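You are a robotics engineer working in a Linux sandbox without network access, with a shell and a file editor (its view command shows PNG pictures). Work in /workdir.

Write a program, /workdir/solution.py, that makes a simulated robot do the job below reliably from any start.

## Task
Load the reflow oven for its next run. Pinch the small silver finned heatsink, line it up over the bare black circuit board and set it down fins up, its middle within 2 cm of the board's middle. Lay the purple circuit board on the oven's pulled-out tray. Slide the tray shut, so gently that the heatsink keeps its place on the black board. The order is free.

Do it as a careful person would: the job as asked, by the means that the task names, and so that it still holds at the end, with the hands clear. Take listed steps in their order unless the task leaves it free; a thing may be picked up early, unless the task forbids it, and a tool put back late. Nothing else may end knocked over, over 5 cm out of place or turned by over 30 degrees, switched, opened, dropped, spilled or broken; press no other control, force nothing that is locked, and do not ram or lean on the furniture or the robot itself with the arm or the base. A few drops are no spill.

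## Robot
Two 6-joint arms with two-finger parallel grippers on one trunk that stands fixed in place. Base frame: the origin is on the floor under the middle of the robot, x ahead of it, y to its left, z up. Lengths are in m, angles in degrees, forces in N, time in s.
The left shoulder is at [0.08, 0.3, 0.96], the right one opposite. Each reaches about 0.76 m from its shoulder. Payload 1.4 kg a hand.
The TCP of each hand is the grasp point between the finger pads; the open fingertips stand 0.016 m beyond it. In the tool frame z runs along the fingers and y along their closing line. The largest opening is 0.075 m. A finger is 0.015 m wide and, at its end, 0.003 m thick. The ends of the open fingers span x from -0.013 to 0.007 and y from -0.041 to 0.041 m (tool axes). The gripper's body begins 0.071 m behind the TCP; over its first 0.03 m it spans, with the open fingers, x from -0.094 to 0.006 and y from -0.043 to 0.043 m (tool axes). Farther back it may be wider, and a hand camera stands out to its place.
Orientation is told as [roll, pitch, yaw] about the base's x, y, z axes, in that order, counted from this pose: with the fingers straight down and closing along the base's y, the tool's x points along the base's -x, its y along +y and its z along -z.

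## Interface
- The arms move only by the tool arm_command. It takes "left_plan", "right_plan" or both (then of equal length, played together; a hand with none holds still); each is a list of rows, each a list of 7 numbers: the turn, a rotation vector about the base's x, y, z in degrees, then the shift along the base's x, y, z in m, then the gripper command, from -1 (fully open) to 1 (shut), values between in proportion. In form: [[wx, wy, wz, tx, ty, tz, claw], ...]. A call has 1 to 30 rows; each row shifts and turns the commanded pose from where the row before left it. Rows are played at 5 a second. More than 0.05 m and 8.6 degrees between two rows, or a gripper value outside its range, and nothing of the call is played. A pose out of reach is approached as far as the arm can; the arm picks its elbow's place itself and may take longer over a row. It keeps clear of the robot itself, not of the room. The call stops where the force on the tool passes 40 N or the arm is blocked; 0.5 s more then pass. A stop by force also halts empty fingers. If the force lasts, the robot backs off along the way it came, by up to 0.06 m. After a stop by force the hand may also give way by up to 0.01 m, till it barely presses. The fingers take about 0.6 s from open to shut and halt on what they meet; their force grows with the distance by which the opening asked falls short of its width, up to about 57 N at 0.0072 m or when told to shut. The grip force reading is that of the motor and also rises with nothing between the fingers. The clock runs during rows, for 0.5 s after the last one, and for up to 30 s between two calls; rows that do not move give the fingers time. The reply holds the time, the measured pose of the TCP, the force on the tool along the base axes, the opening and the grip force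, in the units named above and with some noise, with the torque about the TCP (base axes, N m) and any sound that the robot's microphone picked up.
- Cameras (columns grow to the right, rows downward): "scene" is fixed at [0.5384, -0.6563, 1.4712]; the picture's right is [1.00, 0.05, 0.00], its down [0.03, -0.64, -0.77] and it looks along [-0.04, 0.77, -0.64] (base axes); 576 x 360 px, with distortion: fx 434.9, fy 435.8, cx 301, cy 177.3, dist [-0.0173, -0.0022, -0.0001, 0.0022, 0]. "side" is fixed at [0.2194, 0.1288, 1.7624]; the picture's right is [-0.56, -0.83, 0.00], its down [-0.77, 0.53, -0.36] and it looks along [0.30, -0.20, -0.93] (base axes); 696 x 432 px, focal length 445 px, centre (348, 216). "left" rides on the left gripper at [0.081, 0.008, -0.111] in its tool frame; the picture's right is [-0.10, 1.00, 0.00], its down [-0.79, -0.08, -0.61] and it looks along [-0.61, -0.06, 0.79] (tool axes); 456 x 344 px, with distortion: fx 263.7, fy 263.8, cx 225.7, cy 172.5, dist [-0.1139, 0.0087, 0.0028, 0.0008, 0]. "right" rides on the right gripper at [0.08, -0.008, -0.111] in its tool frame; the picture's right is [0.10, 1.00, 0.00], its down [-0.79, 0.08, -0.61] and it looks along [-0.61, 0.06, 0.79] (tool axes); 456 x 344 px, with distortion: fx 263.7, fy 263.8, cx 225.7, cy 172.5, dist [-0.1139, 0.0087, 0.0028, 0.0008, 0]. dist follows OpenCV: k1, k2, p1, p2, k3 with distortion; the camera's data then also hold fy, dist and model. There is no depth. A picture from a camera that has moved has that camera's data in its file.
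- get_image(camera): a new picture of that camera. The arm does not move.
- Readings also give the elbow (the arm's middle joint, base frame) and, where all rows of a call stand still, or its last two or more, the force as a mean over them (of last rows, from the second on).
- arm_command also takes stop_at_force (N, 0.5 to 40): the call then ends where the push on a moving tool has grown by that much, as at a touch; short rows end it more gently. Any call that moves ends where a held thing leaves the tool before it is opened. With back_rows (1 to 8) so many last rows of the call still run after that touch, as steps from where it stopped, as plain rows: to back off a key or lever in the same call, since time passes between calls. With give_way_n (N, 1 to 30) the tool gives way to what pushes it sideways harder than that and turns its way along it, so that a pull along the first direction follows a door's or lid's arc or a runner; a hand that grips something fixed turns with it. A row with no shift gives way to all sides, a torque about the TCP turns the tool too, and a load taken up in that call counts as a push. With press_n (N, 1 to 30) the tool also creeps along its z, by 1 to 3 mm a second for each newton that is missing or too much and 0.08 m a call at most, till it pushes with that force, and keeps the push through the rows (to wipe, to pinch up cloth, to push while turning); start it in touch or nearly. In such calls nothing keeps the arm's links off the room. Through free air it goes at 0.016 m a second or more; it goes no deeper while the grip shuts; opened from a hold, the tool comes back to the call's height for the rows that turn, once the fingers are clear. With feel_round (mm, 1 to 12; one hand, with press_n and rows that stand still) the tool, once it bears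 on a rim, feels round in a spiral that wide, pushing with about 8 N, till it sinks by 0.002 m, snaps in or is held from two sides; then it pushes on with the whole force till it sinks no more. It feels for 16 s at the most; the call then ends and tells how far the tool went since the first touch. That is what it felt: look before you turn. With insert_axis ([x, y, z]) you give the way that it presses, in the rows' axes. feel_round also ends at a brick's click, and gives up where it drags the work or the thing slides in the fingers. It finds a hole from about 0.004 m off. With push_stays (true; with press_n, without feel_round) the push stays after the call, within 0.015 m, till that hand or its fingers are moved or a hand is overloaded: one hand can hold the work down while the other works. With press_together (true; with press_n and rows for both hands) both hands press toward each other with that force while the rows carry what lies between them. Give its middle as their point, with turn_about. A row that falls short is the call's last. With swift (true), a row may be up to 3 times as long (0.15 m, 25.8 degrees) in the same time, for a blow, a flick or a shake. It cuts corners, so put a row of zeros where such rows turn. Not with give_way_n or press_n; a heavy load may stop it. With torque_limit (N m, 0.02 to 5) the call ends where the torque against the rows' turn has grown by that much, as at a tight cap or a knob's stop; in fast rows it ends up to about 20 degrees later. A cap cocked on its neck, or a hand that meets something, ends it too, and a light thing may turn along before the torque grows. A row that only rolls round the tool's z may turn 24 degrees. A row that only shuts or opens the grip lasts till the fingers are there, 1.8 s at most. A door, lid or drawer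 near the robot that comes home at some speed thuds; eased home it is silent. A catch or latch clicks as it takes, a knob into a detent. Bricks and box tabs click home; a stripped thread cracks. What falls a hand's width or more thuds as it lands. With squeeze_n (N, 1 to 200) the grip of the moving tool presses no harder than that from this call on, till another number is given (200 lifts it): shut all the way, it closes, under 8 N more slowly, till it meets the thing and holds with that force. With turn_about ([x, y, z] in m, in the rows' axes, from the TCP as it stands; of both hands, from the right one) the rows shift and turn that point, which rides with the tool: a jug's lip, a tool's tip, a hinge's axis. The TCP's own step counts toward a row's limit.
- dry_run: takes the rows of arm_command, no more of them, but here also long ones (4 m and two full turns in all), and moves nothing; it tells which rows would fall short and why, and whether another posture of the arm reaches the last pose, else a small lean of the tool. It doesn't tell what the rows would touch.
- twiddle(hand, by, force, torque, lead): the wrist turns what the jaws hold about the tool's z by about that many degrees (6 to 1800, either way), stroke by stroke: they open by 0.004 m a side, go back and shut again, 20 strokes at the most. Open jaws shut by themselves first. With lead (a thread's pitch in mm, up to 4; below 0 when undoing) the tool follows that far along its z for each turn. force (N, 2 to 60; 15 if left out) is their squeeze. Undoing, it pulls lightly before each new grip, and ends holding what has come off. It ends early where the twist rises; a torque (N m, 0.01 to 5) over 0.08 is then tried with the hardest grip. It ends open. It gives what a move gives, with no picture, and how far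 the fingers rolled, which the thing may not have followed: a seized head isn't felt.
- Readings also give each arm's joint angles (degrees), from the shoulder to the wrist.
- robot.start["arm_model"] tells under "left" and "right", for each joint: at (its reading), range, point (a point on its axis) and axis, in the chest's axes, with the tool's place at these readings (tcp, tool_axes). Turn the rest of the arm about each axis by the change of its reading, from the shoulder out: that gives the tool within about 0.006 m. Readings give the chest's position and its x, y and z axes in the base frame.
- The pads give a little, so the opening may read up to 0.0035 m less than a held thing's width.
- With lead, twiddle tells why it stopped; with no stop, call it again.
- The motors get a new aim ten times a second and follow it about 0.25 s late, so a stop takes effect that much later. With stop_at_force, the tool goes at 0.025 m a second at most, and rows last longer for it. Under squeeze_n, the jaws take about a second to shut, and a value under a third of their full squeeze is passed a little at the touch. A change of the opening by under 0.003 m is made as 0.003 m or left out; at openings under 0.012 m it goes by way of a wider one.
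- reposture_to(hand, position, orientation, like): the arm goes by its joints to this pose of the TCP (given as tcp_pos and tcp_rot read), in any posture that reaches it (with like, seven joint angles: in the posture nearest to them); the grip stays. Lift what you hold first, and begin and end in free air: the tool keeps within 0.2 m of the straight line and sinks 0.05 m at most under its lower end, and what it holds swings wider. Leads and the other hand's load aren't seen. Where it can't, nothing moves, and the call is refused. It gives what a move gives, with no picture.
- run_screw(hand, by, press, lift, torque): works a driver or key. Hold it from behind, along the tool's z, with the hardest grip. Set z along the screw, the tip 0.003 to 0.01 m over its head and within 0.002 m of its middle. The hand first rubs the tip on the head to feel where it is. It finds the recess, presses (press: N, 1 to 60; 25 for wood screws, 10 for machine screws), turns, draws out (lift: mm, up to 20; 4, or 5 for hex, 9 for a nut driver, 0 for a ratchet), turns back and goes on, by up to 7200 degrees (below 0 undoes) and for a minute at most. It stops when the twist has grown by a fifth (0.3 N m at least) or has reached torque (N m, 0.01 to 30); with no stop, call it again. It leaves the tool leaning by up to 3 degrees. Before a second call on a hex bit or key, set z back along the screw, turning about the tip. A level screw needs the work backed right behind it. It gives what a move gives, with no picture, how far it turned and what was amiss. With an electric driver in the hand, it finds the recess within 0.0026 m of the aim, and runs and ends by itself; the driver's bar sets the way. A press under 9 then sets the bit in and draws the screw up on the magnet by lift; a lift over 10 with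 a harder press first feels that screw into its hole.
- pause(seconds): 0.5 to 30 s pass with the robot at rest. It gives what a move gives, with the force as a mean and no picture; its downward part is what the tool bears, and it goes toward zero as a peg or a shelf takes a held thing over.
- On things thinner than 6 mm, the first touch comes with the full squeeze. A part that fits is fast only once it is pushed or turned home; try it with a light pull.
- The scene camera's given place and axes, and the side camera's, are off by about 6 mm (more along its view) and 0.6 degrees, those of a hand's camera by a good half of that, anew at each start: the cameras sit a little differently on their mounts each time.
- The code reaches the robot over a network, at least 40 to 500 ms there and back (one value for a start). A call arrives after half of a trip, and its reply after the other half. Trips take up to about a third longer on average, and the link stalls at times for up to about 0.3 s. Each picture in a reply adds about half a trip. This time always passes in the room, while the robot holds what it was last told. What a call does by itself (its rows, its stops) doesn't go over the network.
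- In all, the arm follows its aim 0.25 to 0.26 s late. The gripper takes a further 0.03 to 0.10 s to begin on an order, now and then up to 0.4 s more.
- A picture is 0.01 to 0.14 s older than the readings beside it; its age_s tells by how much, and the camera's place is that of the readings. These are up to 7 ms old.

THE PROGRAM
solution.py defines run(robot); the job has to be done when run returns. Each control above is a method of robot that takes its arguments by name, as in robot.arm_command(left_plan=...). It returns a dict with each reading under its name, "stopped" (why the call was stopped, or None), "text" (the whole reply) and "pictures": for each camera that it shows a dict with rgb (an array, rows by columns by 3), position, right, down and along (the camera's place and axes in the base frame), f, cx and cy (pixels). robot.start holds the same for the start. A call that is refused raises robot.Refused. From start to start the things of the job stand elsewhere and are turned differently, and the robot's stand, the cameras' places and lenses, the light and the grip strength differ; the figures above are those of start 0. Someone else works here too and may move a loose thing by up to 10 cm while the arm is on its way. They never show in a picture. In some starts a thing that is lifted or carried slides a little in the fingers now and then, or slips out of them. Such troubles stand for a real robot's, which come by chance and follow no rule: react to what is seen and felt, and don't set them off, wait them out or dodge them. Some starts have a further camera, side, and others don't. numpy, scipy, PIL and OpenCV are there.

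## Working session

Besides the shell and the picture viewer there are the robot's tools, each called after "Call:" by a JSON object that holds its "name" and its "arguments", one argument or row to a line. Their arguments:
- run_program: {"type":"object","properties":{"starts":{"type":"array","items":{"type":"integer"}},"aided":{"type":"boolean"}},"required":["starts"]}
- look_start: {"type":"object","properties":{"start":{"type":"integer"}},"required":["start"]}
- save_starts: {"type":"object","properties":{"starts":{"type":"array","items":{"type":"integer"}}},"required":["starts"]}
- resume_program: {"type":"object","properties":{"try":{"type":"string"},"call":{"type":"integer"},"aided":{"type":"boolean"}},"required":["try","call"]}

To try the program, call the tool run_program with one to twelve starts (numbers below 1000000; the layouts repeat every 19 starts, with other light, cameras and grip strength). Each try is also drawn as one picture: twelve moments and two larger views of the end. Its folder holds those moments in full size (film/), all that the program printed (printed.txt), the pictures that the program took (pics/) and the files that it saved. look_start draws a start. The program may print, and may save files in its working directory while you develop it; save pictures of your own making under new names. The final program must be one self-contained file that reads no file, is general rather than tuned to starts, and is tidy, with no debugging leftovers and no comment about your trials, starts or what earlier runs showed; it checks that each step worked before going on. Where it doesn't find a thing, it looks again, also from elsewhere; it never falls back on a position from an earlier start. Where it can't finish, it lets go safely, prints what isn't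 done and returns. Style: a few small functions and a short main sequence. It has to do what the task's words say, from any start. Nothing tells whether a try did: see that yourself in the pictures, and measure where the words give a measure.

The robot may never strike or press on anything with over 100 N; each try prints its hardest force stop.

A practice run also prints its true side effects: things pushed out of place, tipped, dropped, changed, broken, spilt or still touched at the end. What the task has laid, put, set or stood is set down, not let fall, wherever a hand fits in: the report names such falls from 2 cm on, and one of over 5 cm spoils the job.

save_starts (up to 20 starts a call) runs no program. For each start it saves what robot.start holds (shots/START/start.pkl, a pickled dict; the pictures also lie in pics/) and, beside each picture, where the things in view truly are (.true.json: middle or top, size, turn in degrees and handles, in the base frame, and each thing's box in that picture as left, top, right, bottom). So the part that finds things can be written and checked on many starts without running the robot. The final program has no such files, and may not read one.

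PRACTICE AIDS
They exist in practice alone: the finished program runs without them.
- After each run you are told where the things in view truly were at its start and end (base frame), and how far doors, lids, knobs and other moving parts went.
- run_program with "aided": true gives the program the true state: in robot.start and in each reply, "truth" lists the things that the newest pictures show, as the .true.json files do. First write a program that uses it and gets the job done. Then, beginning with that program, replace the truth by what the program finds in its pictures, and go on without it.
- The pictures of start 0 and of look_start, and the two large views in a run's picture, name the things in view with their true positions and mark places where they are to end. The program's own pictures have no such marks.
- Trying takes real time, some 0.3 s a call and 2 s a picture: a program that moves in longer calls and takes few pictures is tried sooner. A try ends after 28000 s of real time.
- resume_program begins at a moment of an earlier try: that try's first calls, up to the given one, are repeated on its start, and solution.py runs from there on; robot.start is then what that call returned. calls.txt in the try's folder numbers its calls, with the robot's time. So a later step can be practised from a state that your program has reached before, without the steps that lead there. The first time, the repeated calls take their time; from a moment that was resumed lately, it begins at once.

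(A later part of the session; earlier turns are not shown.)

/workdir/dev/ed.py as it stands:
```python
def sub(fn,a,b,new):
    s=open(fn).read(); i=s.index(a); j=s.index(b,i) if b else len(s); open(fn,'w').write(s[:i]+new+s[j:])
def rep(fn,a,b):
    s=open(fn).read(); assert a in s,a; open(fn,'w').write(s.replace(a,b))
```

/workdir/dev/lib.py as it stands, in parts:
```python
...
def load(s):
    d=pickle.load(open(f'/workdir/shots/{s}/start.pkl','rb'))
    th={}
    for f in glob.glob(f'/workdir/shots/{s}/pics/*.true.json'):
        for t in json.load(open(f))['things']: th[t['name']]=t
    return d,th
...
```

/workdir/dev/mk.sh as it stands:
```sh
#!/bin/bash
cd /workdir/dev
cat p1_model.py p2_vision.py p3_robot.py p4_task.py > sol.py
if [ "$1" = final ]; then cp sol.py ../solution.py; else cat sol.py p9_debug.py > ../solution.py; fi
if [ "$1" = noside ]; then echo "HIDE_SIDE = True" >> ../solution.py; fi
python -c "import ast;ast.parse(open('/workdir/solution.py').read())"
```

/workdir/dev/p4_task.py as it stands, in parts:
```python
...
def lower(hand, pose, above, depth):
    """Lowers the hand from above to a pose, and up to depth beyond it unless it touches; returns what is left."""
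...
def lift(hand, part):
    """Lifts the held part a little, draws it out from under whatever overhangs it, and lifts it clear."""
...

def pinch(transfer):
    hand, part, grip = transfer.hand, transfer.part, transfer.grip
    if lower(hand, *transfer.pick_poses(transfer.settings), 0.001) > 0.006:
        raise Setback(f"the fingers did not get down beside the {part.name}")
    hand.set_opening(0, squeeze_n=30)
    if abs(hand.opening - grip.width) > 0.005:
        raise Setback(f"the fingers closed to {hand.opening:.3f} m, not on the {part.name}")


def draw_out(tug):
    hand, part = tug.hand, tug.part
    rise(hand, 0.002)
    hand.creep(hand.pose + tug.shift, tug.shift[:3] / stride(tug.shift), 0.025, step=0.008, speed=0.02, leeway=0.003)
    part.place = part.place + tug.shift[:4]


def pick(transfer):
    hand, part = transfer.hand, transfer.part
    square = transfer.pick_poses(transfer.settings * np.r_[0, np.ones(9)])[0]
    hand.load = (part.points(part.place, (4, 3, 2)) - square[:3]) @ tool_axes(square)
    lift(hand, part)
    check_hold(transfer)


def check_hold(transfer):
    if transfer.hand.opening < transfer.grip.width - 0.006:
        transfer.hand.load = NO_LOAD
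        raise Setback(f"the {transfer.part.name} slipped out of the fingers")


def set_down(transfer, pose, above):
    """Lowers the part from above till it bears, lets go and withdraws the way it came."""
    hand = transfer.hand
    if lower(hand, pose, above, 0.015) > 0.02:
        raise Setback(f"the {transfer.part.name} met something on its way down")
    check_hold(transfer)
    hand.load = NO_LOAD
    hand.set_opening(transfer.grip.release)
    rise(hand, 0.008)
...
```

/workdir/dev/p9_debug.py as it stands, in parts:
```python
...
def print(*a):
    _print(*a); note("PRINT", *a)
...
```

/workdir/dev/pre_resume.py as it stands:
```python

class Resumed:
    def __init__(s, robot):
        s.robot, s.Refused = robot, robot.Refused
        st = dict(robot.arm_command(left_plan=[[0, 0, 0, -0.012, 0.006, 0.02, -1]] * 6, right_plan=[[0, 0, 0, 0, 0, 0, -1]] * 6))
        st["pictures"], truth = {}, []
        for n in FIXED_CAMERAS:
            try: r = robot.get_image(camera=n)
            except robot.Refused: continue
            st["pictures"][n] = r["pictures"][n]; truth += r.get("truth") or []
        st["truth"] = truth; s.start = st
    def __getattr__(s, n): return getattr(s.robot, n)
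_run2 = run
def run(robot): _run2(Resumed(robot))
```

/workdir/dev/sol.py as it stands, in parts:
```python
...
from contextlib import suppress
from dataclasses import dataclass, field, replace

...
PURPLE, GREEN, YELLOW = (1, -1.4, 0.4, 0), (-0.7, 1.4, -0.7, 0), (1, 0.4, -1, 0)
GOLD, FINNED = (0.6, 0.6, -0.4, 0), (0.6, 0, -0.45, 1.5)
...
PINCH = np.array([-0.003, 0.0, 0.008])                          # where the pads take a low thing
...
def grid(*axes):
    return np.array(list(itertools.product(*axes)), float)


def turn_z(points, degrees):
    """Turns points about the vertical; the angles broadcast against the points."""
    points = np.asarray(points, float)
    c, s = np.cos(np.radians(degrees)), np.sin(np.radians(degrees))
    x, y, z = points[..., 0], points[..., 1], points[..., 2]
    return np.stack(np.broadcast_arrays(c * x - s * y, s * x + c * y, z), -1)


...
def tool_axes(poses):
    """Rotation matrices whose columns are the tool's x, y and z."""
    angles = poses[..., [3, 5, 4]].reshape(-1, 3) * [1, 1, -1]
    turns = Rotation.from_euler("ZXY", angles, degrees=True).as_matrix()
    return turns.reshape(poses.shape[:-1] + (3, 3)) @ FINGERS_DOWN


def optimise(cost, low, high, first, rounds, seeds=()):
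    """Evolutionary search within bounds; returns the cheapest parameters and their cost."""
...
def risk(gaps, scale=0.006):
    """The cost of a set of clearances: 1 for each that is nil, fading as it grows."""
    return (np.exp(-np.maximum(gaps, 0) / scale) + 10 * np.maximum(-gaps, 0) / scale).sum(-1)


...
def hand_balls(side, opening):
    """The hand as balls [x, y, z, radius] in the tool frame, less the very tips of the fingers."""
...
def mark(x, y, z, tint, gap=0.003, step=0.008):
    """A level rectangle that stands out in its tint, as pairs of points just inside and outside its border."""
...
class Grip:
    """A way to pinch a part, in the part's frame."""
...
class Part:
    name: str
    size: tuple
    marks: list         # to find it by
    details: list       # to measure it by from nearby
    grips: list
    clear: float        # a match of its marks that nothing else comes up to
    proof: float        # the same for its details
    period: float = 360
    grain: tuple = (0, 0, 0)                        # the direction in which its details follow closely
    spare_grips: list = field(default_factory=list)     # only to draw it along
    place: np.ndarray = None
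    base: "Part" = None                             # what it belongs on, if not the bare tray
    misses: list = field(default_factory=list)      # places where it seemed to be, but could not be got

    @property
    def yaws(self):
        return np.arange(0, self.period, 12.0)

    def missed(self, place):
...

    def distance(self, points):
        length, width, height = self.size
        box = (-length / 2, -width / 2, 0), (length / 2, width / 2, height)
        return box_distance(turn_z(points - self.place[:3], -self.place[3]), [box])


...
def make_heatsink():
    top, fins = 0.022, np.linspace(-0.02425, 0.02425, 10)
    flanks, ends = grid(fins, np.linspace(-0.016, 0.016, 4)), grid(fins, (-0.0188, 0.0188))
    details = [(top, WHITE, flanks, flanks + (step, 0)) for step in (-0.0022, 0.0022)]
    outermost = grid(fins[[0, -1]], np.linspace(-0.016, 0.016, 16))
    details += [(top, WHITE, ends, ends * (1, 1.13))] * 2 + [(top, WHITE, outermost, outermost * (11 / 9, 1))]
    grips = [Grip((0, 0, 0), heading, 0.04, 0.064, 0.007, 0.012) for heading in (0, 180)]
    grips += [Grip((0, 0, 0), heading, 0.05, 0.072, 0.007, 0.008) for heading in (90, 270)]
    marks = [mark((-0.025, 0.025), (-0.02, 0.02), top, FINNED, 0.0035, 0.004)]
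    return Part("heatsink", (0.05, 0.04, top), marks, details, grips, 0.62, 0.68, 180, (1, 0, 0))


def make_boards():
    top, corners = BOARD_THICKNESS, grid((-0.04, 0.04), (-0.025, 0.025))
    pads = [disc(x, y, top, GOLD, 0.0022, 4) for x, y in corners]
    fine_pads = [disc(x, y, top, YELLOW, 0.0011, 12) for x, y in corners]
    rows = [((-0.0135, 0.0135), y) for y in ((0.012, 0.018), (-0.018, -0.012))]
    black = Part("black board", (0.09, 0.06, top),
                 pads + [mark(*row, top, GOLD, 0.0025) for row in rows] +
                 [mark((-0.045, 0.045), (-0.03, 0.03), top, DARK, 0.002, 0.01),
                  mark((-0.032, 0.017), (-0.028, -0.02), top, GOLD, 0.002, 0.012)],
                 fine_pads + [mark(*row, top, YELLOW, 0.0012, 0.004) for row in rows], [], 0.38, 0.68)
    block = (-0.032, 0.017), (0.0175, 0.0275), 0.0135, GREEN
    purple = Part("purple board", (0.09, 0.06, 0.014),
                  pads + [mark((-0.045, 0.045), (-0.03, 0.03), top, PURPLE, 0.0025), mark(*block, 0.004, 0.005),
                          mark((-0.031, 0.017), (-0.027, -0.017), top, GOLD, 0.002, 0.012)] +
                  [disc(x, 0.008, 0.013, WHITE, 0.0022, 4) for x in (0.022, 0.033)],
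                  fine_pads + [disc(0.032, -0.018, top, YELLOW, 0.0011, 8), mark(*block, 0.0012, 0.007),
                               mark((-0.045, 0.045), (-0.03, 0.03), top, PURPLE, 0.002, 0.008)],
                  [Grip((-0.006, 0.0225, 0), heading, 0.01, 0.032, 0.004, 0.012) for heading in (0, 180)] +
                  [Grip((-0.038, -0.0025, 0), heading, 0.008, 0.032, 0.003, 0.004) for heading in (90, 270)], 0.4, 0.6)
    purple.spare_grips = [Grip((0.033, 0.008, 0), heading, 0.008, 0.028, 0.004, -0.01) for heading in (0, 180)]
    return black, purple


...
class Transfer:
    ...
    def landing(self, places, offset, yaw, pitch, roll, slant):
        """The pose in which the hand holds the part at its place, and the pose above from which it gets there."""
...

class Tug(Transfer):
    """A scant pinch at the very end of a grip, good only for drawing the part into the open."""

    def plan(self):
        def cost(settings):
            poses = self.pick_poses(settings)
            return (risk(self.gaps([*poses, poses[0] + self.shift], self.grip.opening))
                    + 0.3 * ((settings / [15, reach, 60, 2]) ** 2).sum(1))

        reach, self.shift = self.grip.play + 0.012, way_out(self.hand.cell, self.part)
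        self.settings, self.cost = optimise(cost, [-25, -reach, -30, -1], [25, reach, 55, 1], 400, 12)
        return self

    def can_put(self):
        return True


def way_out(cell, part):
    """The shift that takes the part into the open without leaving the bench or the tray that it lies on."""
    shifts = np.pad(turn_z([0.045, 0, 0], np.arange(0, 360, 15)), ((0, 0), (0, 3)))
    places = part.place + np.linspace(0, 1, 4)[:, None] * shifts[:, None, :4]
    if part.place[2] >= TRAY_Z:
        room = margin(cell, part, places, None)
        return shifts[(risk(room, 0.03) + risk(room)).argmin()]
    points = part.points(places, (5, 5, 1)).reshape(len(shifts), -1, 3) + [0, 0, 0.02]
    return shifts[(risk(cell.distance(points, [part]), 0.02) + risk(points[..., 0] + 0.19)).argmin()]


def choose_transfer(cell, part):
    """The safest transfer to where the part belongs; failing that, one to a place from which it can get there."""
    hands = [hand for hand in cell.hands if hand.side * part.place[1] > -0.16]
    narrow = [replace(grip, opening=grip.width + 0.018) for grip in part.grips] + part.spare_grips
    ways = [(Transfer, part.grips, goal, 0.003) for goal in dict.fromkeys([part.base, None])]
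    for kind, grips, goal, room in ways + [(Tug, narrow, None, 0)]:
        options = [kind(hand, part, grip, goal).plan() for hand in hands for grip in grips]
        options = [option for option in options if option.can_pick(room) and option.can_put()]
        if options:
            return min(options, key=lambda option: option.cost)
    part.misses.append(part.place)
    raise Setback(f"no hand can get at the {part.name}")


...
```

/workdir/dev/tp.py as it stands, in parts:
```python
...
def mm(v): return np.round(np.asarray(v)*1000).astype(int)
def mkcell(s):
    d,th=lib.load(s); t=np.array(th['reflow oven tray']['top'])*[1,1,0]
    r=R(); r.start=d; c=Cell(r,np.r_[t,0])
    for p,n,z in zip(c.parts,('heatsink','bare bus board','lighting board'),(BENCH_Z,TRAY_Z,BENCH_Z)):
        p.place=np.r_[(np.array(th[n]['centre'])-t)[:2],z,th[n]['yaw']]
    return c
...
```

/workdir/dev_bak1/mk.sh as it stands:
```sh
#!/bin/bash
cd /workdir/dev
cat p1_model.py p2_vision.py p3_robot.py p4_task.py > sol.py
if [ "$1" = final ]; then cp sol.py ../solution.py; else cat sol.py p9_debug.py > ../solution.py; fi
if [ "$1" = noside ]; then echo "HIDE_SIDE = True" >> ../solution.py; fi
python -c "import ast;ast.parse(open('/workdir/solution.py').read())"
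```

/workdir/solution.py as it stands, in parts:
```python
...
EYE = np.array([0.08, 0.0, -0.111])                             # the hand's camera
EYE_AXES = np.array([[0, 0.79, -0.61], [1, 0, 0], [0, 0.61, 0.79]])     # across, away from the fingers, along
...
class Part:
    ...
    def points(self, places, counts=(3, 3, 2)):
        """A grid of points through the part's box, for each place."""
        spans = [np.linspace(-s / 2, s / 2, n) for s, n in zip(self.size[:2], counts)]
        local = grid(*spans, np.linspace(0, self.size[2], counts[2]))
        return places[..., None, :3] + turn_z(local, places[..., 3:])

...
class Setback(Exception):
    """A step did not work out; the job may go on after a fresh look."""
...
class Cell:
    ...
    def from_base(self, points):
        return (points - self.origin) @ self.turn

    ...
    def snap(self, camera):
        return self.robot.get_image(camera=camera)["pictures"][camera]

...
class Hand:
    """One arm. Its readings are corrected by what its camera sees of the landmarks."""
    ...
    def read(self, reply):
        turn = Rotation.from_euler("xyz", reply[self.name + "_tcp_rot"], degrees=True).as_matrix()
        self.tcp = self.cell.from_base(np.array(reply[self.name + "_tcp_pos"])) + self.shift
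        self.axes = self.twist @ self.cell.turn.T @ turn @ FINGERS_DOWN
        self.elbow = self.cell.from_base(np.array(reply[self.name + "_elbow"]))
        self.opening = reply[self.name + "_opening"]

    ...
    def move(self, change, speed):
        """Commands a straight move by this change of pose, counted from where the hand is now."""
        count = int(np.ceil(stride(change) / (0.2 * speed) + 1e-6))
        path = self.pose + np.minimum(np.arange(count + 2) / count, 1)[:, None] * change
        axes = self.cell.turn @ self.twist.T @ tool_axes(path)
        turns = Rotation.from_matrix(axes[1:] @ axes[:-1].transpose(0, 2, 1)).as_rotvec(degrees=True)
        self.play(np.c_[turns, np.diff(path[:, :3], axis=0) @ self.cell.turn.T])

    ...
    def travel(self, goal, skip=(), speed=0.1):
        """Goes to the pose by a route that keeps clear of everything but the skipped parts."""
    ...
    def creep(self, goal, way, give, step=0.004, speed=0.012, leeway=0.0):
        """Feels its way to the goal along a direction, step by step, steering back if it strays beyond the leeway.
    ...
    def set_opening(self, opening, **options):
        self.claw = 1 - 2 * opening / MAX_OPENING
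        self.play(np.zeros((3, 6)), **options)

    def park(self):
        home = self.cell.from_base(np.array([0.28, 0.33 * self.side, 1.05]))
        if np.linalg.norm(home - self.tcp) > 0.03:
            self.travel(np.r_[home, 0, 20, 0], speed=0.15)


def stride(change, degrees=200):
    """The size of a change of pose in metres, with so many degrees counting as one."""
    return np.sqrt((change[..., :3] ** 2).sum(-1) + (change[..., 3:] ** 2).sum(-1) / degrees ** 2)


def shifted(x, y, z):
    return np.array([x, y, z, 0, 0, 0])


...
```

```bash
cd /workdir/dev && cp -r /workdir/dev /workdir/dev_bak2 && python - <<'E'
from ed import *
sub('p4_task.py','class Tug(Transfer):','def way_out(','''class Tug(Transfer):
    """A scant pinch on whatever can be reached of the part, good only for drawing it into the open.

    The settings are where the fingers land, as x and y from the part's middle, and the hand's yaw and pitch.
    From there they feel their way a little farther ahead.
    """

    def pick_poses(self, settings):
        x, y, yaw, pitch = settings.T
        spots = np.stack([x, y, 0 * x, yaw], -1) + self.part.place * [1, 1, 1, 0]
        return self.landing(spots, 0 * x, yaw, pitch, 0, 0 * x + 0.4)

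    def hold(self, poses):
        """The room around the open fingertips, how deep the pads bite, and how much what they bite tapers."""
        tcp = poses[..., :3] + turn_z([0.005, 0, 0], poses[..., 3])
        x, y, z = np.moveaxis((self.part.ridge_points() - tcp[..., None, :]) @ tool_axes(poses), -1, 0)
        bite, outside = np.minimum(0.016 - z, 0.01 - abs(x - PINCH[0])), abs(y) - self.grip.opening / 2
        room = np.maximum(-bite - 0.002, abs(outside - 0.003) - 0.003).min(-1)
        bite = np.where(outside < 0, bite, -0.1)
        front, back = (sum((side * y - 5 * (depth - bite).clip(0)).max(-1) for side in (-1, 1)) for depth in (0, 0.003))
        return room, bite.max(-1), (front - back) / 0.003

    def plan(self):
        def cost(settings):
            poses, above = self.pick_poses(settings)
            room, bite, taper = self.hold(poses)
            gaps = self.gaps([poses, above, poses + self.shift], self.grip.opening).min(-1)
            return risk(np.c_[gaps, room - 0.001, bite - 0.002], 0.003) + 0.3 * taper

        self.shift = way_out(self.hand.cell, self.part)
        self.settings, self.cost = optimise(cost, [-0.06, -0.06, -130, 0], [0.06, 0.06, 130, 55], 2000, 14)
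        return self

    def can_put(self):
        room, bite, taper = self.hold(self.pick_poses(self.settings)[0])
        return room > 0 and bite > 0.001 and taper < 3


''')
rep('p4_task.py','''    narrow = [replace(grip, opening=grip.width + 0.018) for grip in part.grips] + part.spare_grips
''','''    scant = [Grip((0, 0, 0), 0, 0, opening, 0.003, 0) for opening in (0.026, 0.046, 0.066)]
''')
rep('p4_task.py','(Tug, narrow, None, 0)','(Tug, scant, None, -0.001)')
rep('p2_vision.py','''    spare_grips: list = field(default_factory=list)     # only to draw it along
''','')
rep('p2_vision.py','''    grips: list
    clear''','''    grips: list
    ridges: list        # whatever stands high enough to be pinched, as (x range, y range, top)
    clear''')
rep('p2_vision.py','''    def distance(self, points):
        length''','''    def ridge_points(self):
        tops = [grid(*[np.linspace(a, b, round((b - a) / 0.002) + 1) for a, b in spans], [top - 0.001])
                for *spans, top in self.ridges]
        return self.place[:3] + turn_z(np.vstack(tops), self.place[3])

    def distance(self, points):
        length''')
rep('p2_vision.py','''    marks = [mark((-0.025, 0.025), (-0.02, 0.02), top, FINNED, 0.0035, 0.004)]
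    return Part("heatsink", (0.05, 0.04, top), marks, details, grips, 0.62''','''    body = (-0.025, 0.025), (-0.02, 0.02), top
    marks = [mark(*body, FINNED, 0.0035, 0.004)]
    return Part("heatsink", (0.05, 0.04, top), marks, details, grips, [body], 0.62''')
rep('p2_vision.py','for row in rows], [], 0.38','for row in rows], [], [], 0.38')
rep('p2_vision.py','''for heading in (90, 270)], 0.4, 0.6)
    purple.spare_grips = [Grip((0.033, 0.008, 0), heading, 0.008, 0.028, 0.004, -0.01) for heading in (0, 180)]
''','''for heading in (90, 270)],
                  [block[:3], header, capacitors], 0.4, 0.6)
''')
rep('p2_vision.py','''0.0135, GREEN
''','''0.0135, GREEN
    header, capacitors = ((-0.042, -0.034), (-0.017, 0.012), 0.01), ((0.019, 0.036), (0.005, 0.011), 0.013)
''')
rep('p1_model.py','import dataclass, field, replace','import dataclass, field')
E
./mk.sh
cat > mc4.py <<'E'
import lib, sys, pickle,time
from sol import *
from tp import mkcell, mm
from multiprocessing import Pool
def one(a):
    s,k,pl,ex,_=a; c=mkcell(s); p=(c.purple,c.heatsink)[k]
    if k: c.purple.place=None
    p.place=pl; head=f"{s}{'ph'[k]}{mm(pl[:2])}{pl[3]:.0f} e{mm(abs(p.ridge_points()[:,1]).max()-.15)}"; t0=time.process_time()
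    try: t=choose_transfer(c,p)
    except Setback: return head+" ------"
    S=t.settings
    if not isinstance(t,Tug): return head+" Tr"
    r,b,ta=t.hold(t.pick_poses(S)[0])
    return head+f" o{mm(t.grip.opening)} y{S[2]:.0f} p{S[3]:.0f} g{mm(t.gaps(t.pick_poses(S),t.grip.opening).min())} r{mm(r)} b{mm(b)} t{ta:.1f}"
if __name__=='__main__':
    R=pickle.load(open('mc.pkl','rb')); bad=sorted([r for r in R if r[4]<0.002],key=lambda r:(r[1],r[3]))
    bad+=[(s,0,np.array(pl),0,0) for s,pl in ((13,[-.041,.128,.85,-58]),(13,[0,.111,.85,-60]),(4,[-.037,.128,.85,-107]))]+[(18,1,np.array([-.04,-.114,.888,50]),0,0)]
    with Pool(2) as P: print(" | ".join(P.map(one,bad)))
E
time python mc4.py
```

```text
13p[-23 108]-59 e0 ------ | 13p[  6 115]-59 e7 ------ | 5p[ 14 117]-139 e7 ------ | 13p[ 18 120]-59 e12 ------ | 13p[ -6 120]-59 e12 ------ | 1p[ -8 140]-165 e17 o26 y-74 p35 g2 r8 b4 t0.0 | 4p[ 17 130]-104 e25 o66 y-85 p35 g5 r12 b4 t0.0 | 5p[ -3 130]-139 e20 o26 y-64 p35 g3 r6 b4 t0.4 | 4p[ 11 134]-104 e29 o66 y95 p0 g7 r8 b6 t0.0 | 4p[ -7 135]-104 e30 o66 y94 p0 g10 r12 b6 t0.0 | 1p[ 17 151]-165 e28 o46 y-57 p34 g5 r7 b4 t0.5 | 4p[-40 142]-104 e37 o66 y97 p0 g13 r13 b6 t0.0 | 5p[ 10 143]-139 e34 o46 y-48 p34 g7 r13 b4 t0.0 | 13p[ 29 142]-59 e34 o26 y-30 p46 g5 r3 b7 t0.7 | 8p[-48 158]84 e45 o66 y77 p0 g8 r20 b9 t0.1 | 16p[-46 153]135 e25 o66 y-77 p39 g6 r8 b6 t0.4 | 8p[-42 160]84 e47 o46 y80 p0 g8 r12 b9 t0.0 | 11p[-30 165]154 e26 o26 y-67 p41 g4 r5 b6 t0.0 | 16p[ 24 160]135 e32 o46 y-72 p22 g7 r13 b7 t0.0 | 16p[-66 187]135 e59 o66 y66 p0 g11 r14 b9 t0.0 | 11p[-67 195]154 e56 o66 y-76 p41 g13 r14 b6 t0.0 | 16p[-83 193]135 e65 o66 y76 p1 g13 r16 b9 t0.0 | 11p[-63 212]154 e74 o66 y-71 p37 g13 r14 b6 t0.0 | 11p[-74 215]154 e77 o66 y-65 p33 g11 r14 b6 t0.0 | 5p[ 69 217]-139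 e107 o66 y-21 p51 g11 r12 b6 t0.0 | 2h[  0 -92]63 e-26 ------ | 2h[-26 -93]63 e-26 ------ | 18h[  1 -98]97 e-25 ------ | 18h[ -59 -100]97 e-23 ------ | 0h[ -42 -107]110 e-13 ------ | 2h[  41 -112]63 e-7 ------ | 2h[ -13 -114]63 e-4 ------ | 18h[  20 -122]97 e-1 ------ | 2h[   4 -119]63 e0 ------ | 8h[ -61 -121]-113 e2 o26 y97 p48 g2 r2 b3 t3.0 | 2h[ -24 -122]63 e4 ------ | 18h[ -54 -128]97 e5 o46 y94 p55 g1 r2 b5 t0.1 | 2h[  57 -129]63 e10 ------ | 18h[ -64 -134]97 e11 o66 y63 p36 g3 r4 b5 t2.4 | 2h[  -7 -131]63 e12 ------ | 2h[  34 -141]63 e23 o66 y76 p54 g3 r9 b9 t0.3 | 18h[  33 -154]97 e32 o66 y73 p51 g6 r7 b10 t0.5 | 18h[ -76 -160]97 e37 o66 y91 p42 g9 r12 b10 t0.1 | 0h[ -53 -158]110 e38 o66 y73 p44 g4 r4 b7 t2.4 | 18h[  15 -164]97 e41 o66 y73 p48 g11 r7 b10 t0.5 | 0h[ -55 -163]110 e43 o46 y67 p25 g4 r4 b6 t1.9 | 2h[ -49 -165]63 e46 o66 y87 p53 g7 r7 b10 t0.5 | 0h[ -61 -174]110 e54 o66 y74 p49 g7 r7 b8 t2.9 | 0h[  38 -180]110 e60 o66 y34 p53 g4 r5 b10 t0.3 | 0h[ -68 -184]110 e65 o66 y-26 p23 g7 r7 b10 t1.9 | 18h[  57 -189]97 e67 o66 y21 p49 g5 r5 b10 t0.3 | 10h[   1 -191]103 e70 o66 y28 p36 g7 r5 b10 t0.2 | 0h[ -59 -190]110 e70 o66 y-24 p30 g4 r9 b9 t1.9 | 13p[-41 128]-58 e20 o26 y-57 p51 g0 r1 b7 t0.1 | 13p[  0 111]-60 e3 ------ | 4p[-37 128]-107 e23 o66 y90 p0 g7 r12 b6 t0.0 | 18h[ -40 -114]50 e-4 o66 y35 p39 g4 r8 b10 t0.3
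real	1m54.993s
user	3m33.323s
sys	0m3.380s
```

```bash
cd /workdir/dev && cat > ut2.py <<'E'
import lib, sys
from sol import *
from tp import mkcell, mm
def which(h,pose,op,skip):
    g=h.gaps(pose,op,skip,True); b=hand_balls(h.side,op); out=[]
    for k in g.argsort()[:3]:
        out.append(f"{g[k]*1e3:.0f}"+(f"b{mm(b[k,:3])}" if k<len(b) else f"#{k-len(g)}"))
    return ' '.join(out)
for s,pl in ((13,[-.006,.120,.85,-59]),(13,[0,.111,.85,-60]),(5,[.014,.117,.85,-139])):
    c=mkcell(s); p=c.purple; p.place=np.array(pl); h=c.hands[0]; print(pl,c.origin)
    for o in (.018,.026,.046,.066,.075):
        g=Grip((0,0,0),0,0,o,.003,0)
        t=Tug(h,p,g,None).plan(); a,b=t.pick_poses(t.settings); r,bi,ta=t.hold(a)
        print(' ',o,np.round(a[3:5]),f"c{t.cost:.1f} r{mm(r)} b{mm(bi)} t{ta:.1f}",which(h,a,g.opening,[p]),'|',mm(h.gaps(b,o,[p],True).min()),mm(h.gaps(a+t.shift,o,[p],True).min()))
E
python ut2.py
```

```text
[-0.006, 0.12, 0.85, -59] [0.64 0.05 0.  ]
  0.018 [-14.  31.] c12.9 r-2 b7 t0.0 1b[-20 -17   3] 2b[  7 -24 -12] 3b[-16 -24 -12] | 10 10
  0.026 [-56.  37.] c9.6 r-1 b3 t0.3 1b[-20 -21   3] 2#-9 2#-1 | 0 1
  0.046 [-46.  51.] c13.8 r-2 b4 t0.2 1b[-20 -31   3] 3#-9 7b[-16 -38 -12] | 21 1
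  0.066 [-54.  52.] c14.5 r2 b4 t0.5 -4b[-20 -41   3] -4#-7 2b[  7 -41   3] | 7 -3
  0.075 [-51.  55.] c14.8 r2 b4 t3.8 -3b[-20 -46   3] -3#-7 1b[  90    9 -122] | 4 -3
[0, 0.111, 0.85, -60] [0.64 0.05 0.  ]
  0.018 [-61.  37.] c22.3 r1 b-3 t10.0 0b[-20 -17   3] 1#-9 3#-1 | 0 1
  0.026 [-46.  55.] c18.1 r-2 b1 t5.8 -0b[-20 -21   3] 1b[  90    9 -122] 3b[ 104    1 -124] | 23 1
  0.046 [-40.  55.] c24.5 r-2 b5 t0.2 -3b[-20 -31   3] -2#-7 1b[  90    9 -122] | 18 -2
  0.066 [-69.  39.] c21.9 r5 b4 t1.5 -6b[-20 -41   3] -6#-7 -5b[-20   0   3] | -6 -6
  0.075 [-66.  39.] c22.5 r3 b4 t2.4 -6#-7 -6b[-20 -46   3] -2#-1 | -5 -5
[0.014, 0.117, 0.85, -139] [ 0.59 -0.05  0.  ]
  0.018 [-39.  55.] c13.3 r4 b4 t0.1 -3b[-20 -17   3] -3#-7 0b[  7 -17   3] | 18 -3
  0.026 [-38.  55.] c13.3 r4 b4 t0.3 -3b[-20 -21   3] -3#-7 -1b[  7 -21   3] | 17 -2
  0.046 [-35.  55.] c13.4 r3 b4 t0.2 -3b[-20 -31   3] -3#-7 -1b[  7 -31   3] | 17 -3
  0.066 [-32.  52.] c14.7 r2 b4 t0.4 -4b[-20 -41   3] -4#-7 -3b[  7 -41   3] | 16 -3
  0.075 [-34.  41.] c19.9 r5 b4 t0.4 -5b[-20 -46   3] -5#-7 -5b[  7 -52 -12] | 17 -5
```

```bash
cd /workdir/dev && python - <<'E'
from ed import *
rep('p4_task.py','''    From there they feel their way a little farther ahead.
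    """
''','''    From there they feel their way a little farther ahead.
    """
    FARTHER = 0.009
''')
rep('p4_task.py','turn_z([0.005, 0, 0], poses[..., 3])','turn_z([self.FARTHER, 0, 0], poses[..., 3])')
rep('p4_task.py','risk(np.c_[gaps, room - 0.001, bite - 0.002], 0.003)','risk(np.c_[gaps, gaps / 2, room, bite - 0.002], 0.003)')
rep('p4_task.py','return room > 0 and bite > 0.001 and taper < 3','return room > -0.002 and bite > 0.001 and taper < 3.5')
sub('p4_task.py','def pinch(transfer):','def check_hold(','''def draw_out(tug):
    """Pinches the part as far in as the fingers get, and slides it into the open."""
    hand, part = tug.hand, tug.part
    pose, above = tug.pick_poses(tug.settings)
    lower(hand, pose, above, 0.001)
    ahead = shifted(*turn_z([1, 0, 0], pose[3]))
    hand.creep(pose + (tug.FARTHER + 0.001) * ahead, ahead[:3], 0.009, step=0.003)
    hand.set_opening(0, squeeze_n=20)
    if hand.opening < 0.003:
        raise Setback(f"the fingers did not catch the {part.name}")
    hand.creep(hand.pose + tug.shift, tug.shift[:3] / stride(tug.shift), 0.035, step=0.008, speed=0.02, leeway=0.003)
    part.place = part.place + tug.shift[:4]


def pick(transfer):
    """Pinches the part and lifts it."""
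    hand, part = transfer.hand, transfer.part
    if lower(hand, *transfer.pick_poses(transfer.settings), 0.001) > 0.006:
        raise Setback(f"the fingers did not get down beside the {part.name}")
    hand.set_opening(0, squeeze_n=30)
    if abs(hand.opening - transfer.grip.width) > 0.005:
        raise Setback(f"the fingers closed to {hand.opening:.3f} m, not on the {part.name}")
    square = transfer.pick_poses(transfer.settings * np.r_[0, np.ones(9)])[0]
    hand.load = (part.points(part.place, (4, 3, 2)) - square[:3]) @ tool_axes(square)
    lift(hand, part)
    check_hold(transfer)


''')
rep('p4_task.py','''            pinch(transfer)
''','')
E
./mk.sh; cat pre_resume.py >> ../solution.py; python mc4.py | tr '|' '\n' | grep -v "o66.*t0.[0-9]" | tr '\n' '|'; sed -n 20,30p ../runs/016_start4/calls.txt; sed -n 15,22p ../runs/012_start51/calls.txt
```

```text
13p[-23 108]-59 e0 ------ | 13p[  6 115]-59 e7 ------ | 5p[ 14 117]-139 e7 ------ | 13p[ 18 120]-59 e12 ------ | 13p[ -6 120]-59 e12 o26 y-56 p36 g1 r-1 b3 t0.1 | 1p[ -8 140]-165 e17 o26 y-72 p34 g5 r8 b4 t0.1 | 5p[ -3 130]-139 e20 o26 y-63 p35 g6 r6 b4 t0.3 | 1p[ 17 151]-165 e28 o46 y-55 p34 g8 r6 b4 t0.5 | 5p[ 10 143]-139 e34 o46 y-47 p33 g9 r12 b4 t0.1 | 13p[ 29 142]-59 e34 o26 y-29 p49 g7 r3 b7 t0.7 | 11p[-30 165]154 e26 o26 y-66 p51 g6 r4 b6 t0.0 | 16p[ 24 160]135 e32 o46 y-66 p22 g10 r12 b7 t0.3 | 11p[-74 215]154 e77 o46 y-67 p32 g14 r12 b6 t0.0 | 5p[ 69 217]-139 e107 o46 y-13 p35 g14 r9 b6 t0.0 | 2h[  0 -92]63 e-26 ------ | 2h[-26 -93]63 e-26 ------ | 18h[  1 -98]97 e-25 ------ | 18h[ -59 -100]97 e-23 ------ | 0h[ -42 -107]110 e-13 ------ | 2h[  41 -112]63 e-7 ------ | 2h[ -13 -114]63 e-4 ------ | 18h[  20 -122]97 e-1 ------ | 2h[   4 -119]63 e0 ------ | 8h[ -61 -121]-113 e2 o46 y90 p29 g3 r1 b3 t2.7 |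 2h[ -24 -122]63 e4 o46 y89 p46 g4 r4 b3 t3.5 | 18h[ -54 -128]97 e5 o46 y93 p54 g3 r1 b7 t0.1 | 2h[  57 -129]63 e10 ------ | 18h[ -64 -134]97 e11 o66 y62 p36 g5 r4 b5 t2.4 | 2h[  -7 -131]63 e12 o66 y86 p54 g2 r7 b10 t1.7 | 0h[ -53 -158]110 e38 o26 y68 p27 g7 r2 b7 t2.0 | 0h[ -55 -163]110 e43 o66 y76 p53 g8 r7 b8 t3.3 | 0h[ -61 -174]110 e54 o66 y73 p45 g12 r5 b6 t2.4 | 0h[ -59 -190]110 e70 o66 y65 p46 g12 r7 b9 t2.8 | 13p[-41 128]-58 e20 o26 y-54 p54 g3 r0 b7 t0.1 | 13p[  0 111]-60 e3 ------ |20 37.8 s arm_command
21 40.3 s arm_command
22 41.8 s arm_command
23 43.4 s arm_command
24 43.8 s get_image
25 45.5 s arm_command
26 46.8 s arm_command
27 48.5 s arm_command
28 50.2 s arm_command
29 51.7 s arm_command
30 53.2 s arm_command
15 23.5 s arm_command
16 25.1 s arm_command
17 25.2 s get_image
18 27.4 s arm_command
19 29.2 s arm_command
20 31.2 s arm_command
21 31.3 s get_image
22 31.7 s get_image
```

```bash
cd /workdir/dev && sed -i 's/0.003) + 0.3 \* taper/0.003) + 0.7 * taper/' p4_task.py && ./mk.sh && cat pre_resume.py >> ../solution.py
```

```text
(no output)
```

Call:
{"name": "resume_program", "arguments": {
  "try": "016_start4",
  "call": 24,
  "aided": true
}}

```text
start 4: the program ran to its end; ended at 1277 s after 629 calls; force stops 0; side effects: none; picture: runs/021_start4/film.png
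truly, at the start (base frame, m): heatsink middle [0.406, -0.256, 0.861], turned -10.0 degrees; bare bus board middle [0.496, 0.116, 0.887], turned -49.0 degrees; lighting board middle [0.444, 0.306, 0.857], turned -104.0 degrees; reflow oven tray top [0.49, 0.1, 0.886], turned -90.0 degrees; reflow oven drawer middle [0.445, 0.1, 0.899], slid to 0.2 (shut 0.0, open 0.2); stencil printer lid middle [0.503, 0.52, 0.884], turned to -0.0 degrees (shut 0.0, open 100.0); inspection microscope save button middle [0.555, -0.34, 0.883], slid to -0.0 (shut 0.0, open 0.003); inspection microscope  switch middle [0.565, -0.212, 0.885], turned to -7.0 degrees (shut -7.0, open 7.0); stencil squeegee middle [0.519, 0.59, 0.913], slid to 0.0 (shut 0.0, open 0.14); crimper lever middle [0.453, -0.55, 1.033], turned to -38.0 degrees (shut -38.0, open 2.0); reflow oven start button middle [0.586, 0.05, 1.022], slid to -0.0 (shut 0.0, open 0.003); inspection microscope middle [0.65, -0.28, 1.015], turned -90.0 degrees; reflow oven power switch middle [0.584, -0.02, 1.022], turned to -7.0 degrees (shut -7.0, open 7.0); microscope head middle [0.662, -0.28, 1.072], slid to 0.0 (shut 0.0, open 0.03); reflow oven middle [0.74, 0.1, 0.955], turned -90.0 degrees
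truly, at the end (base frame, m): heatsink middle [0.498, 0.119, 0.899], turned 67.0 degrees; bare bus board middle [0.497, 0.117, 0.887], turned -49.0 degrees; lighting board middle [0.462, 0.209, 0.857], turned -118.0 degrees; reflow oven tray top [0.49, 0.1, 0.886], turned -90.0 degrees; reflow oven drawer middle [0.445, 0.1, 0.899], slid to 0.2 (shut 0.0, open 0.2); crimper lever middle [0.453, -0.55, 1.033], turned to -38.0 degrees (shut -38.0, open 2.0); inspection microscope save button middle [0.555, -0.34, 0.883], slid to -0.0 (shut 0.0, open 0.003); stencil printer lid middle [0.503, 0.52, 0.884], turned to -0.0 degrees (shut 0.0, open 100.0); inspection microscope  switch middle [0.565, -0.212, 0.885], turned to -7.0 degrees (shut -7.0, open 7.0); stencil squeegee middle [0.519, 0.59, 0.913], slid to 0.0 (shut 0.0, open 0.14); microscope head middle [0.662, -0.28, 1.072], slid to 0.0 (shut 0.0, open 0.03); reflow oven start button middle [0.586, 0.05, 1.022], slid to -0.0 (shut 0.0, open 0.003); inspection microscope middle [0.65, -0.28, 1.015], turned -90.0 degrees; reflow oven power switch middle [0.584, -0.02, 1.022], turned to -7.0 degrees (shut -7.0, open 7.0)
truly, parts that move: reflow oven drawer slides from 0 (shut) to 200 (open) mm: 200 at the start, 199.8 to 200 on the way, 200 at the end; stencil printer lid turns from 0 (shut) to 100 (open) degrees: -0 at the start, -0 to -0 on the way, -0 at the end; inspection microscope save button slides from 0 (shut) to 3 (open) mm: -0 at the start, -0 to -0 on the way, -0 at the end; inspection microscope  switch turns from -7 (shut) to 7 (open) degrees: -7 at the start, -7 to -7 on the way, -7 at the end; stencil squeegee slides from 0 (shut) to 140 (open) mm: 0 at the start, 0 to 0 on the way, 0 at the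 end; crimper lever turns from -38 (shut) to 2 (open) degrees: -38 at the start, -38 to -38 on the way, -38 at the end; reflow oven start button slides from 0 (shut) to 3 (open) mm: -0 at the start, -0 to -0 on the way, -0 at the end; reflow oven power switch turns from -7 (shut) to 7 (open) degrees: -7 at the start, -7 to -7 on the way, -7 at the end
Looking again: the fingers did not catch the purple board.
Looking again: the purple board is not where it seemed to be.
Looking again: the purple board does not stay where it was seen.
Looking again: the fingers did not catch the purple board.
Looking again: the fingers did not catch the purple board.
Looking again: the fingers did not catch the purple board.
Looking again: the fingers did not catch the purple board.
Looking again: the purple board is not where it seemed to be.
Looking again: the purple board is not where it seemed to be.
Looking again: the fingers did not catch the purple board.
Looking again: the purple board is not where it seemed to be.
Looking again: no hand can get at the purple board.
Looking again: the purple board is not where it seemed to be.
Not done: the purple board is not in place; the tray is not shut.
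calls 627 cpu 251
```

Call:
{"name": "resume_program", "arguments": {
  "try": "012_start51",
  "call": 21,
  "aided": true
}}

```text
start 51: the program ran to its end; ended at 857 s after 525 calls; force stops 0; side effects: none; picture: runs/022_start51/film.png
truly, at the start (base frame, m): heatsink middle [0.513, -0.324, 0.861], turned -30.0 degrees; bare bus board middle [0.677, 0.024, 0.887], turned -117.0 degrees; lighting board middle [0.604, 0.242, 0.857], turned -59.0 degrees; reflow oven tray top [0.64, 0.05, 0.886], turned -90.0 degrees; reflow oven drawer middle [0.595, 0.05, 0.899], slid to 0.2 (shut 0.0, open 0.2); stencil printer lid middle [0.653, 0.47, 0.884], turned to -0.0 degrees (shut 0.0, open 100.0); stencil squeegee middle [0.669, 0.54, 0.913], slid to 0.0 (shut 0.0, open 0.14); inspection microscope save button middle [0.705, -0.39, 0.883], slid to -0.0 (shut 0.0, open 0.003); silicone mat middle [0.57, -0.88, 0.852], turned -90.0 degrees
truly, at the end (base frame, m): heatsink middle [0.682, 0.024, 0.899], turned 59.0 degrees; bare bus board middle [0.677, 0.024, 0.887], turned -117.0 degrees; reflow oven tray top [0.64, 0.05, 0.886], turned -90.0 degrees; reflow oven drawer middle [0.595, 0.05, 0.899], slid to 0.2 (shut 0.0, open 0.2); crimper lever middle [0.603, -0.6, 1.033], turned to -38.0 degrees (shut -38.0, open 2.0); stencil printer lid middle [0.653, 0.47, 0.884], turned to -0.0 degrees (shut 0.0, open 100.0)
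truly, parts that move: reflow oven drawer slides from 0 (shut) to 200 (open) mm: 200 at the start, 200 to 200 on the way, 200 at the end; stencil printer lid turns from 0 (shut) to 100 (open) degrees: -0 at the start, -0 to -0 on the way, -0 at the end; stencil squeegee slides from 0 (shut) to 140 (open) mm: 0 at the start, 0 to 0 on the way, 0 at the end; inspection microscope save button slides from 0 (shut) to 3 (open) mm: -0 at the start, -0 to -0 on the way, -0 at the end; reflow oven start button slides from 0 (shut) to 3 (open) mm: -0 at the start, -0 to -0 on the way, -0 at the end; reflow oven power switch turns from -7 (shut) to 7 (open) degrees: -7 at the start, -7 to -7 on the way, -7 at the end; crimper lever turns from -38 (shut) to 2 (open) degrees: -38 at the start, -38 to -38 on the way, -38 at the end; fume extractor  switch turns from -7 (shut) to 7 (open) degrees: -7 at the start, -7 to -7 on the way, -7 at the end
Looking again: the fingers did not catch the purple board.
Looking again: the fingers did not catch the purple board.
Looking again: the fingers did not catch the purple board.
Looking again: the fingers did not catch the purple board.
Looking again: the fingers did not catch the purple board.
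Looking again: no hand can get at the purple board.
Looking again: no hand can get at the purple board.
Looking again: the right arm was stopped: stopped in row 3 (right hand): the held thing left the tool; the commanded pose is now the measured one.
While putting it back: the heatsink slipped out of the fingers.
Looking again: no hand can get at the purple board.
Looking again: no hand can get at the purple board.
Looking again: no hand can get at the purple board.
Looking again: no hand can get at the purple board.
Looking again: no hand can get at the purple board.
Not done: the purple board is not in place; the tray is not shut.
calls 523 cpu 168
```

```bash
cd /workdir/dev && grep -v "reg True\|search" ../runs/021_start4/notes.txt | sed -n 1,42p | cut -c1-170; echo =====; grep -v "reg True\|search" ../runs/022_start51/notes.txt | sed -n 1,36p | cut -c1-170
```

```text
[4] travel left [-202  229 1050][ 0 20  0] off [-2  0 -4][ 0 -1  0] least 57
[11] travel left [ -9 211 932][-58  42   0] off [1 3 1][0 0 0] least 41
[12]   measure purpl True q0.67 dep28 d24 moved [ 0 -1 -2] [0.3 0.8] [-37 128 850][-107] true [-37 128 857][-107]
[12] plan left purple board TUG head 0 [  0.015   0.046 -89.648  19.968] cost 0.69 gaps 9 [ 0 45]
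[13] travel left [-11 205 930][-67  38   0] off [0 2 3][ 3  2 -1] least 37
[14]   measure purpl True q0.70 dep29 d23 moved [ 0 -2 -3] [0.3 0.9] [-37 128 850][-106] true [-37 128 857][-107]
[15] opening left 66 -> 66
[19] travel left [-23 196 910][-90  20   0] off [1 0 3][0 0 1] least 20
[20]   measure purpl True q0.90 dep37 d23 moved [1 1 1] [ 2.3 -0.5] [-38 127 850][-106] true [-37 128 857][-107]
[26] creep left (0, 0, -1) off [1 1 0][0 0 0] wound 0
[28] creep left (0, 0, -1) off [ 0  0 -1][0 0 0] wound 0
[28] lower left [-24 179 870][-90  20   0] off [ 0  0 -2][0 0 0]
[32] creep left [ 0.006 -1.     0.   ] off [ 0  0 -2][0 0 0] wound 0
[33] opening left 0 -> 1
[33] PRINT Looking again: the fingers did not catch the purple board.
[34] opening left 21 -> 21
[40] creep left (0, 0, 1) off [1 0 2][0 0 0] wound 0
[41] opening left 75 -> 75
[49] travel left [-202  229 1050][ 0 20  0] off [-2 -1 -5][ 0 -1  0] least 13
[56] travel left [ -5 209 934][-60  43   0] off [1 3 2][0 0 0] least 45
[57]   measure purpl True q0.75 dep27 d25 moved [ 0 -2 -4] [ 0.2 -0.1] [-26 120 850][-120] true [-27 118 857][-121]
[57] plan left purple board TUG head 0 [  0.012   0.06  -67.329  10.365] cost 2.02 gaps 3 [ 0 45]
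[58] travel left [ -4 205 939][-53  34   0] off [-3  4 -4][-3  4 -1] least 41
[59]   measure purpl True q0.69 dep30 d24 moved [ 0 -2 -4] [0.4 0.1] [-26 119 850][-120] true [-27 118 857][-121]
[60] opening left 46 -> 45
[64] travel left [-22 198 910][-67  10   0] off [0 0 0][0 0 0] least 27
[65]   measure purpl False q0.00 [-26 119 850][-120] true [-27 118 857][-121]
[66] opening left 75 -> 75
[66] plan left purple board TUG head 0 [  0.012   0.06  -67.208   9.748] cost 2.04 gaps 3 [ 0 45]
[72] travel left [-25 160 949][-26  22   0] off [-1  0  5][0 1 1] least 22
[73]   measure purpl False q0.00 [-26 119 850][-120] true [-27 118 857][-121]
[73] PRINT Looking again: the purple board is not where it seemed to be.
[76] travel left [-202  229 1050][ 0 20  0] off [-2 -1 -1][0 0 0] least 41
[83] travel left [-13 213 935][-60  46   0] off [0 0 1][0 0 0] least 39
[84]   measure purpl True q0.64 dep24 d25 moved [ 0 -1 -3] [-0.8  0.5] [-27 117 850][-121] true [-27 118 857][-121]
[84] plan left purple board TUG head 0 [  0.019   0.054 -86.87   10.117] cost 2.26 gaps 3 [ 0 45]
[85] travel left [ -5 207 930][-69  45   0] off [0 5 7][4 1 0] least 40
[86]   measure purpl True q0.72 dep24 d25 moved [ 0 -1 -3] [-1.1  0.2] [-28 117 850][-120] true [-27 118 857][-121]
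[87] opening left 66 -> 66
[92] travel left [ -9 191 910][-87  10   0] off [ 0  1 -1][0 0 0] least 22
[93]   measure purpl True q0.78 dep40 d23 moved [ 0  1 -1] [-1.3 -0.7] [-28 116 850][-300] true [-27 118 857][-121]
[94] opening left 75 -> 75
=====
[4] travel left [-362  273 1050][ 0 20  0] off [-1 -2 -4][ 0 -1  0] least 57
[11] travel left [-27 227 943][-50  46   0] off [1 4 6][0 0 1] least 42
[12]   measure purpl True q0.75 dep24 d24 moved [ 1 -2 -5] [0.5 0.3] [-42 131 850][-58] true [-41 128 857][-58]
[12] plan left purple board TUG head 0 [  0.008   0.042 -56.804  46.716] cost 1.70 gaps 4 [ 0 45]
[13] travel left [-43 231 950][-50  44   0] off [ 6 -2 -6][0 1 1] least 33
[14]   measure purpl True q0.78 dep26 d25 moved [ 0 -2 -5] [ 0.8 -0.8] [-42 131 850][-57] true [-41 128 857][-58]
[15] opening left 26 -> 26
[18] travel left [-47 193 909][-57  47   0] off [-1  0 -2][0 0 0] least 21
[19]   measure purpl True q0.73 dep20 d21 moved [ 0  1 -4] [-0.5 -0.4] [-42 130 850][-57] true [-41 128 857][-58]
[31] creep left (0, 0, -1) off [0 0 0][0 0 0] wound 0
[33] creep left (0, 0, -1) off [0 0 4][0 0 0] wound 7
[34] lower left [-39 178 869][-57  47   0] off [0 0 4][0 0 0]
[38] creep left [ 0.548 -0.837  0.   ] off [1 2 4][0 0 1] wound 0
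[39] opening left 0 -> 0
[39] PRINT Looking again: the fingers did not catch the purple board.
[40] opening left 20 -> 20
[48] creep left (0, 0, 1) off [0 0 3][0 0 0] wound 0
[49] opening left 75 -> 75
[58] travel left [-362  273 1050][ 0 20  0] off [-4 -1 -4][ 0 -1  0] least 6
[65] travel left [-31 226 946][-49  46   0] off [0 2 2][1 0 0] least 38
[66]   measure purpl True q0.72 dep27 d26 moved [ 0 -1 -3] [0.6 0.2] [-31 120 850][-60] true [-31 119 857][-60]
[66] plan left purple board TUG head 0 [  0.005   0.053 -61.037  34.463] cost 3.20 gaps 3 [ 0 45]
[67] travel left [-27 225 939][-49  48   0] off [-2  4  8][ 0 -1  1] least 38
[68]   measure purpl True q0.75 dep25 d26 moved [ 0 -2 -4] [ 0.6 -0.7] [-30 121 850][-59] true [-31 119 857][-60]
[69] opening left 26 -> 26
[72] travel left [-37 194 910][-61  34   0] off [ 0  0 -1][0 0 0] least 26
[73]   measure purpl True q0.81 dep27 d22 moved [ 1 -1 -3] [ 0.8 -0.4] [-31 120 850][-59] true [-31 119 857][-60]
[82] creep left (0, 0, -1) off [-2  0  0][0 0 0] wound 0
[85] creep left (0, 0, -1) off [ 2  0 -1][0 0 0] wound 0
[85] lower left [-30 179 870][-61  34   0] off [ 2  0 -2][0 0 0]
[88] creep left [ 0.484 -0.875  0.   ] off [0 0 0][0 0 0] wound 0
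[89] opening left 0 -> 0
[89] PRINT Looking again: the fingers did not catch the purple board.
[90] opening left 20 -> 20
[95] creep left (0, 0, 1) off [0 0 1][0 0 0] wound 0
[96] opening left 75 -> 75
```

```bash
cd /workdir/dev && cat > pre_side.py <<'E'

def load_tray(cell):
    L, R = cell.hands
    for h in cell.hands: h.park()
    rp = np.r_[cell.from_base(np.array([0.36, -0.02, 1.12])), 85, 68, 0]; ax = tool_axes(rp)
    tgt = rp[:3] + ax @ (EYE + 0.215 * EYE_AXES @ [0, 0.28, 1])
    R.travel(rp); L.set_opening(0.04); L.travel(np.r_[tgt + [0, 0.02, 0], -5, 10, 0]); cell.snap("right")
    L.set_opening(0); L.move(shifted(0, -0.02, 0), 0.03); cell.snap("right"); L.move(shifted(0, 0.05, 0), 0.05)
    return [cell.purple]
E
./mk.sh && cat pre_side.py >> ../solution.py
```

```text
(no output)
```

Call:
{"name": "run_program", "arguments": {
  "starts": [14],
  "aided": true
}}

```text
start 14: the program ran to its end; ended at 23 s after 10 calls; force stops 0; side effects: none; picture: runs/023_start14/film.png
truly, at the start (base frame, m): heatsink middle [0.561, -0.361, 0.861], turned -53.0 degrees; bare bus board middle [0.604, -0.112, 0.887], turned 96.0 degrees; lighting board middle [0.479, 0.372, 0.857], turned -171.0 degrees; reflow oven tray top [0.64, 0.0, 0.886], turned -90.0 degrees; reflow oven drawer middle [0.595, 0.0, 0.899], slid to 0.2 (shut 0.0, open 0.2); stencil printer lid middle [0.653, 0.42, 0.884], turned to -0.0 degrees (shut 0.0, open 100.0); stencil squeegee middle [0.669, 0.49, 0.913], slid to 0.0 (shut 0.0, open 0.14); crimper lever middle [0.603, -0.65, 1.033], turned to -38.0 degrees (shut -38.0, open 2.0); inspection microscope save button middle [0.705, -0.44, 0.883], slid to -0.0 (shut 0.0, open 0.003)
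truly, at the end (base frame, m): heatsink middle [0.561, -0.361, 0.861], turned -53.0 degrees; bare bus board middle [0.604, -0.112, 0.887], turned 96.0 degrees; lighting board middle [0.479, 0.372, 0.857], turned -171.0 degrees; reflow oven tray top [0.64, 0.0, 0.886], turned -90.0 degrees; reflow oven drawer middle [0.595, 0.0, 0.899], slid to 0.2 (shut 0.0, open 0.2); reflow oven power switch middle [0.734, -0.12, 1.022], turned to -7.0 degrees (shut -7.0, open 7.0); stencil printer lid middle [0.653, 0.42, 0.884], turned to -0.0 degrees (shut 0.0, open 100.0); stencil squeegee middle [0.669, 0.49, 0.913], slid to 0.0 (shut 0.0, open 0.14)
truly, parts that move: reflow oven drawer slides from 0 (shut) to 200 (open) mm: 200 at the start, 200 to 200 on the way, 200 at the end; stencil printer lid turns from 0 (shut) to 100 (open) degrees: -0 at the start, -0 to -0 on the way, -0 at the end; stencil squeegee slides from 0 (shut) to 140 (open) mm: 0 at the start, 0 to 0 on the way, 0 at the end; crimper lever turns from -38 (shut) to 2 (open) degrees: -38 at the start, -38 to -38 on the way, -38 at the end; inspection microscope save button slides from 0 (shut) to 3 (open) mm: -0 at the start, -0 to -0 on the way, -0 at the end; inspection microscope  switch turns from -7 (shut) to 7 (open) degrees: -7 at the start, -7 to -7 on the way, -7 at the end; reflow oven power switch turns from -7 (shut) to 7 (open) degrees: -7 at the start, -7 to -7 on the way, -7 at the end
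(0.04); L.travel(np.r_[tgt + [0, 0.02, 0], -5, 10, 0]); cell.snap("right")
                                       ~~~~~~~~^^^^^^^^^^^^^^^^^^^^^^^^^^^^^^^^^^^^^^
  File "solution.py", line 1382, in g
    r = f(*a, **k); after(r, *a, **k); return r
  File "solution.py", line 757, in travel
    raise Setback(f"no clear way for the {self.name} hand")
<run_path>.Setback: no clear way for the left hand

calls 11 cpu 3
```

```bash
cd /workdir/dev && sed -i 's/-5, 10, 0\]/-5, 35, 0]/; s/0.36, -0.02, 1.12/0.34, -0.02, 1.06/' pre_side.py && cat > r2.py <<'E'
from dry import *
exec(open('pre_side.py').read())
c=mkcell(14); c.snap=lambda n:0; Hand.move=lambda *a:0
load_tray(c); print([ (h.pose, h.gaps(h.pose,.04).min()) for h in c.hands])
E
python r2.py && ./mk.sh && cat pre_side.py >> ../solution.py
```

```text
[(array([-0.292,  0.09 ,  1.028, -5.   , 35.   , -0.   ]), np.float64(0.023705445147621663)), (array([-0.3 , -0.02,  1.06, 85.  , 68.  ,  0.  ]), np.float64(0.019777378955073456))]
```

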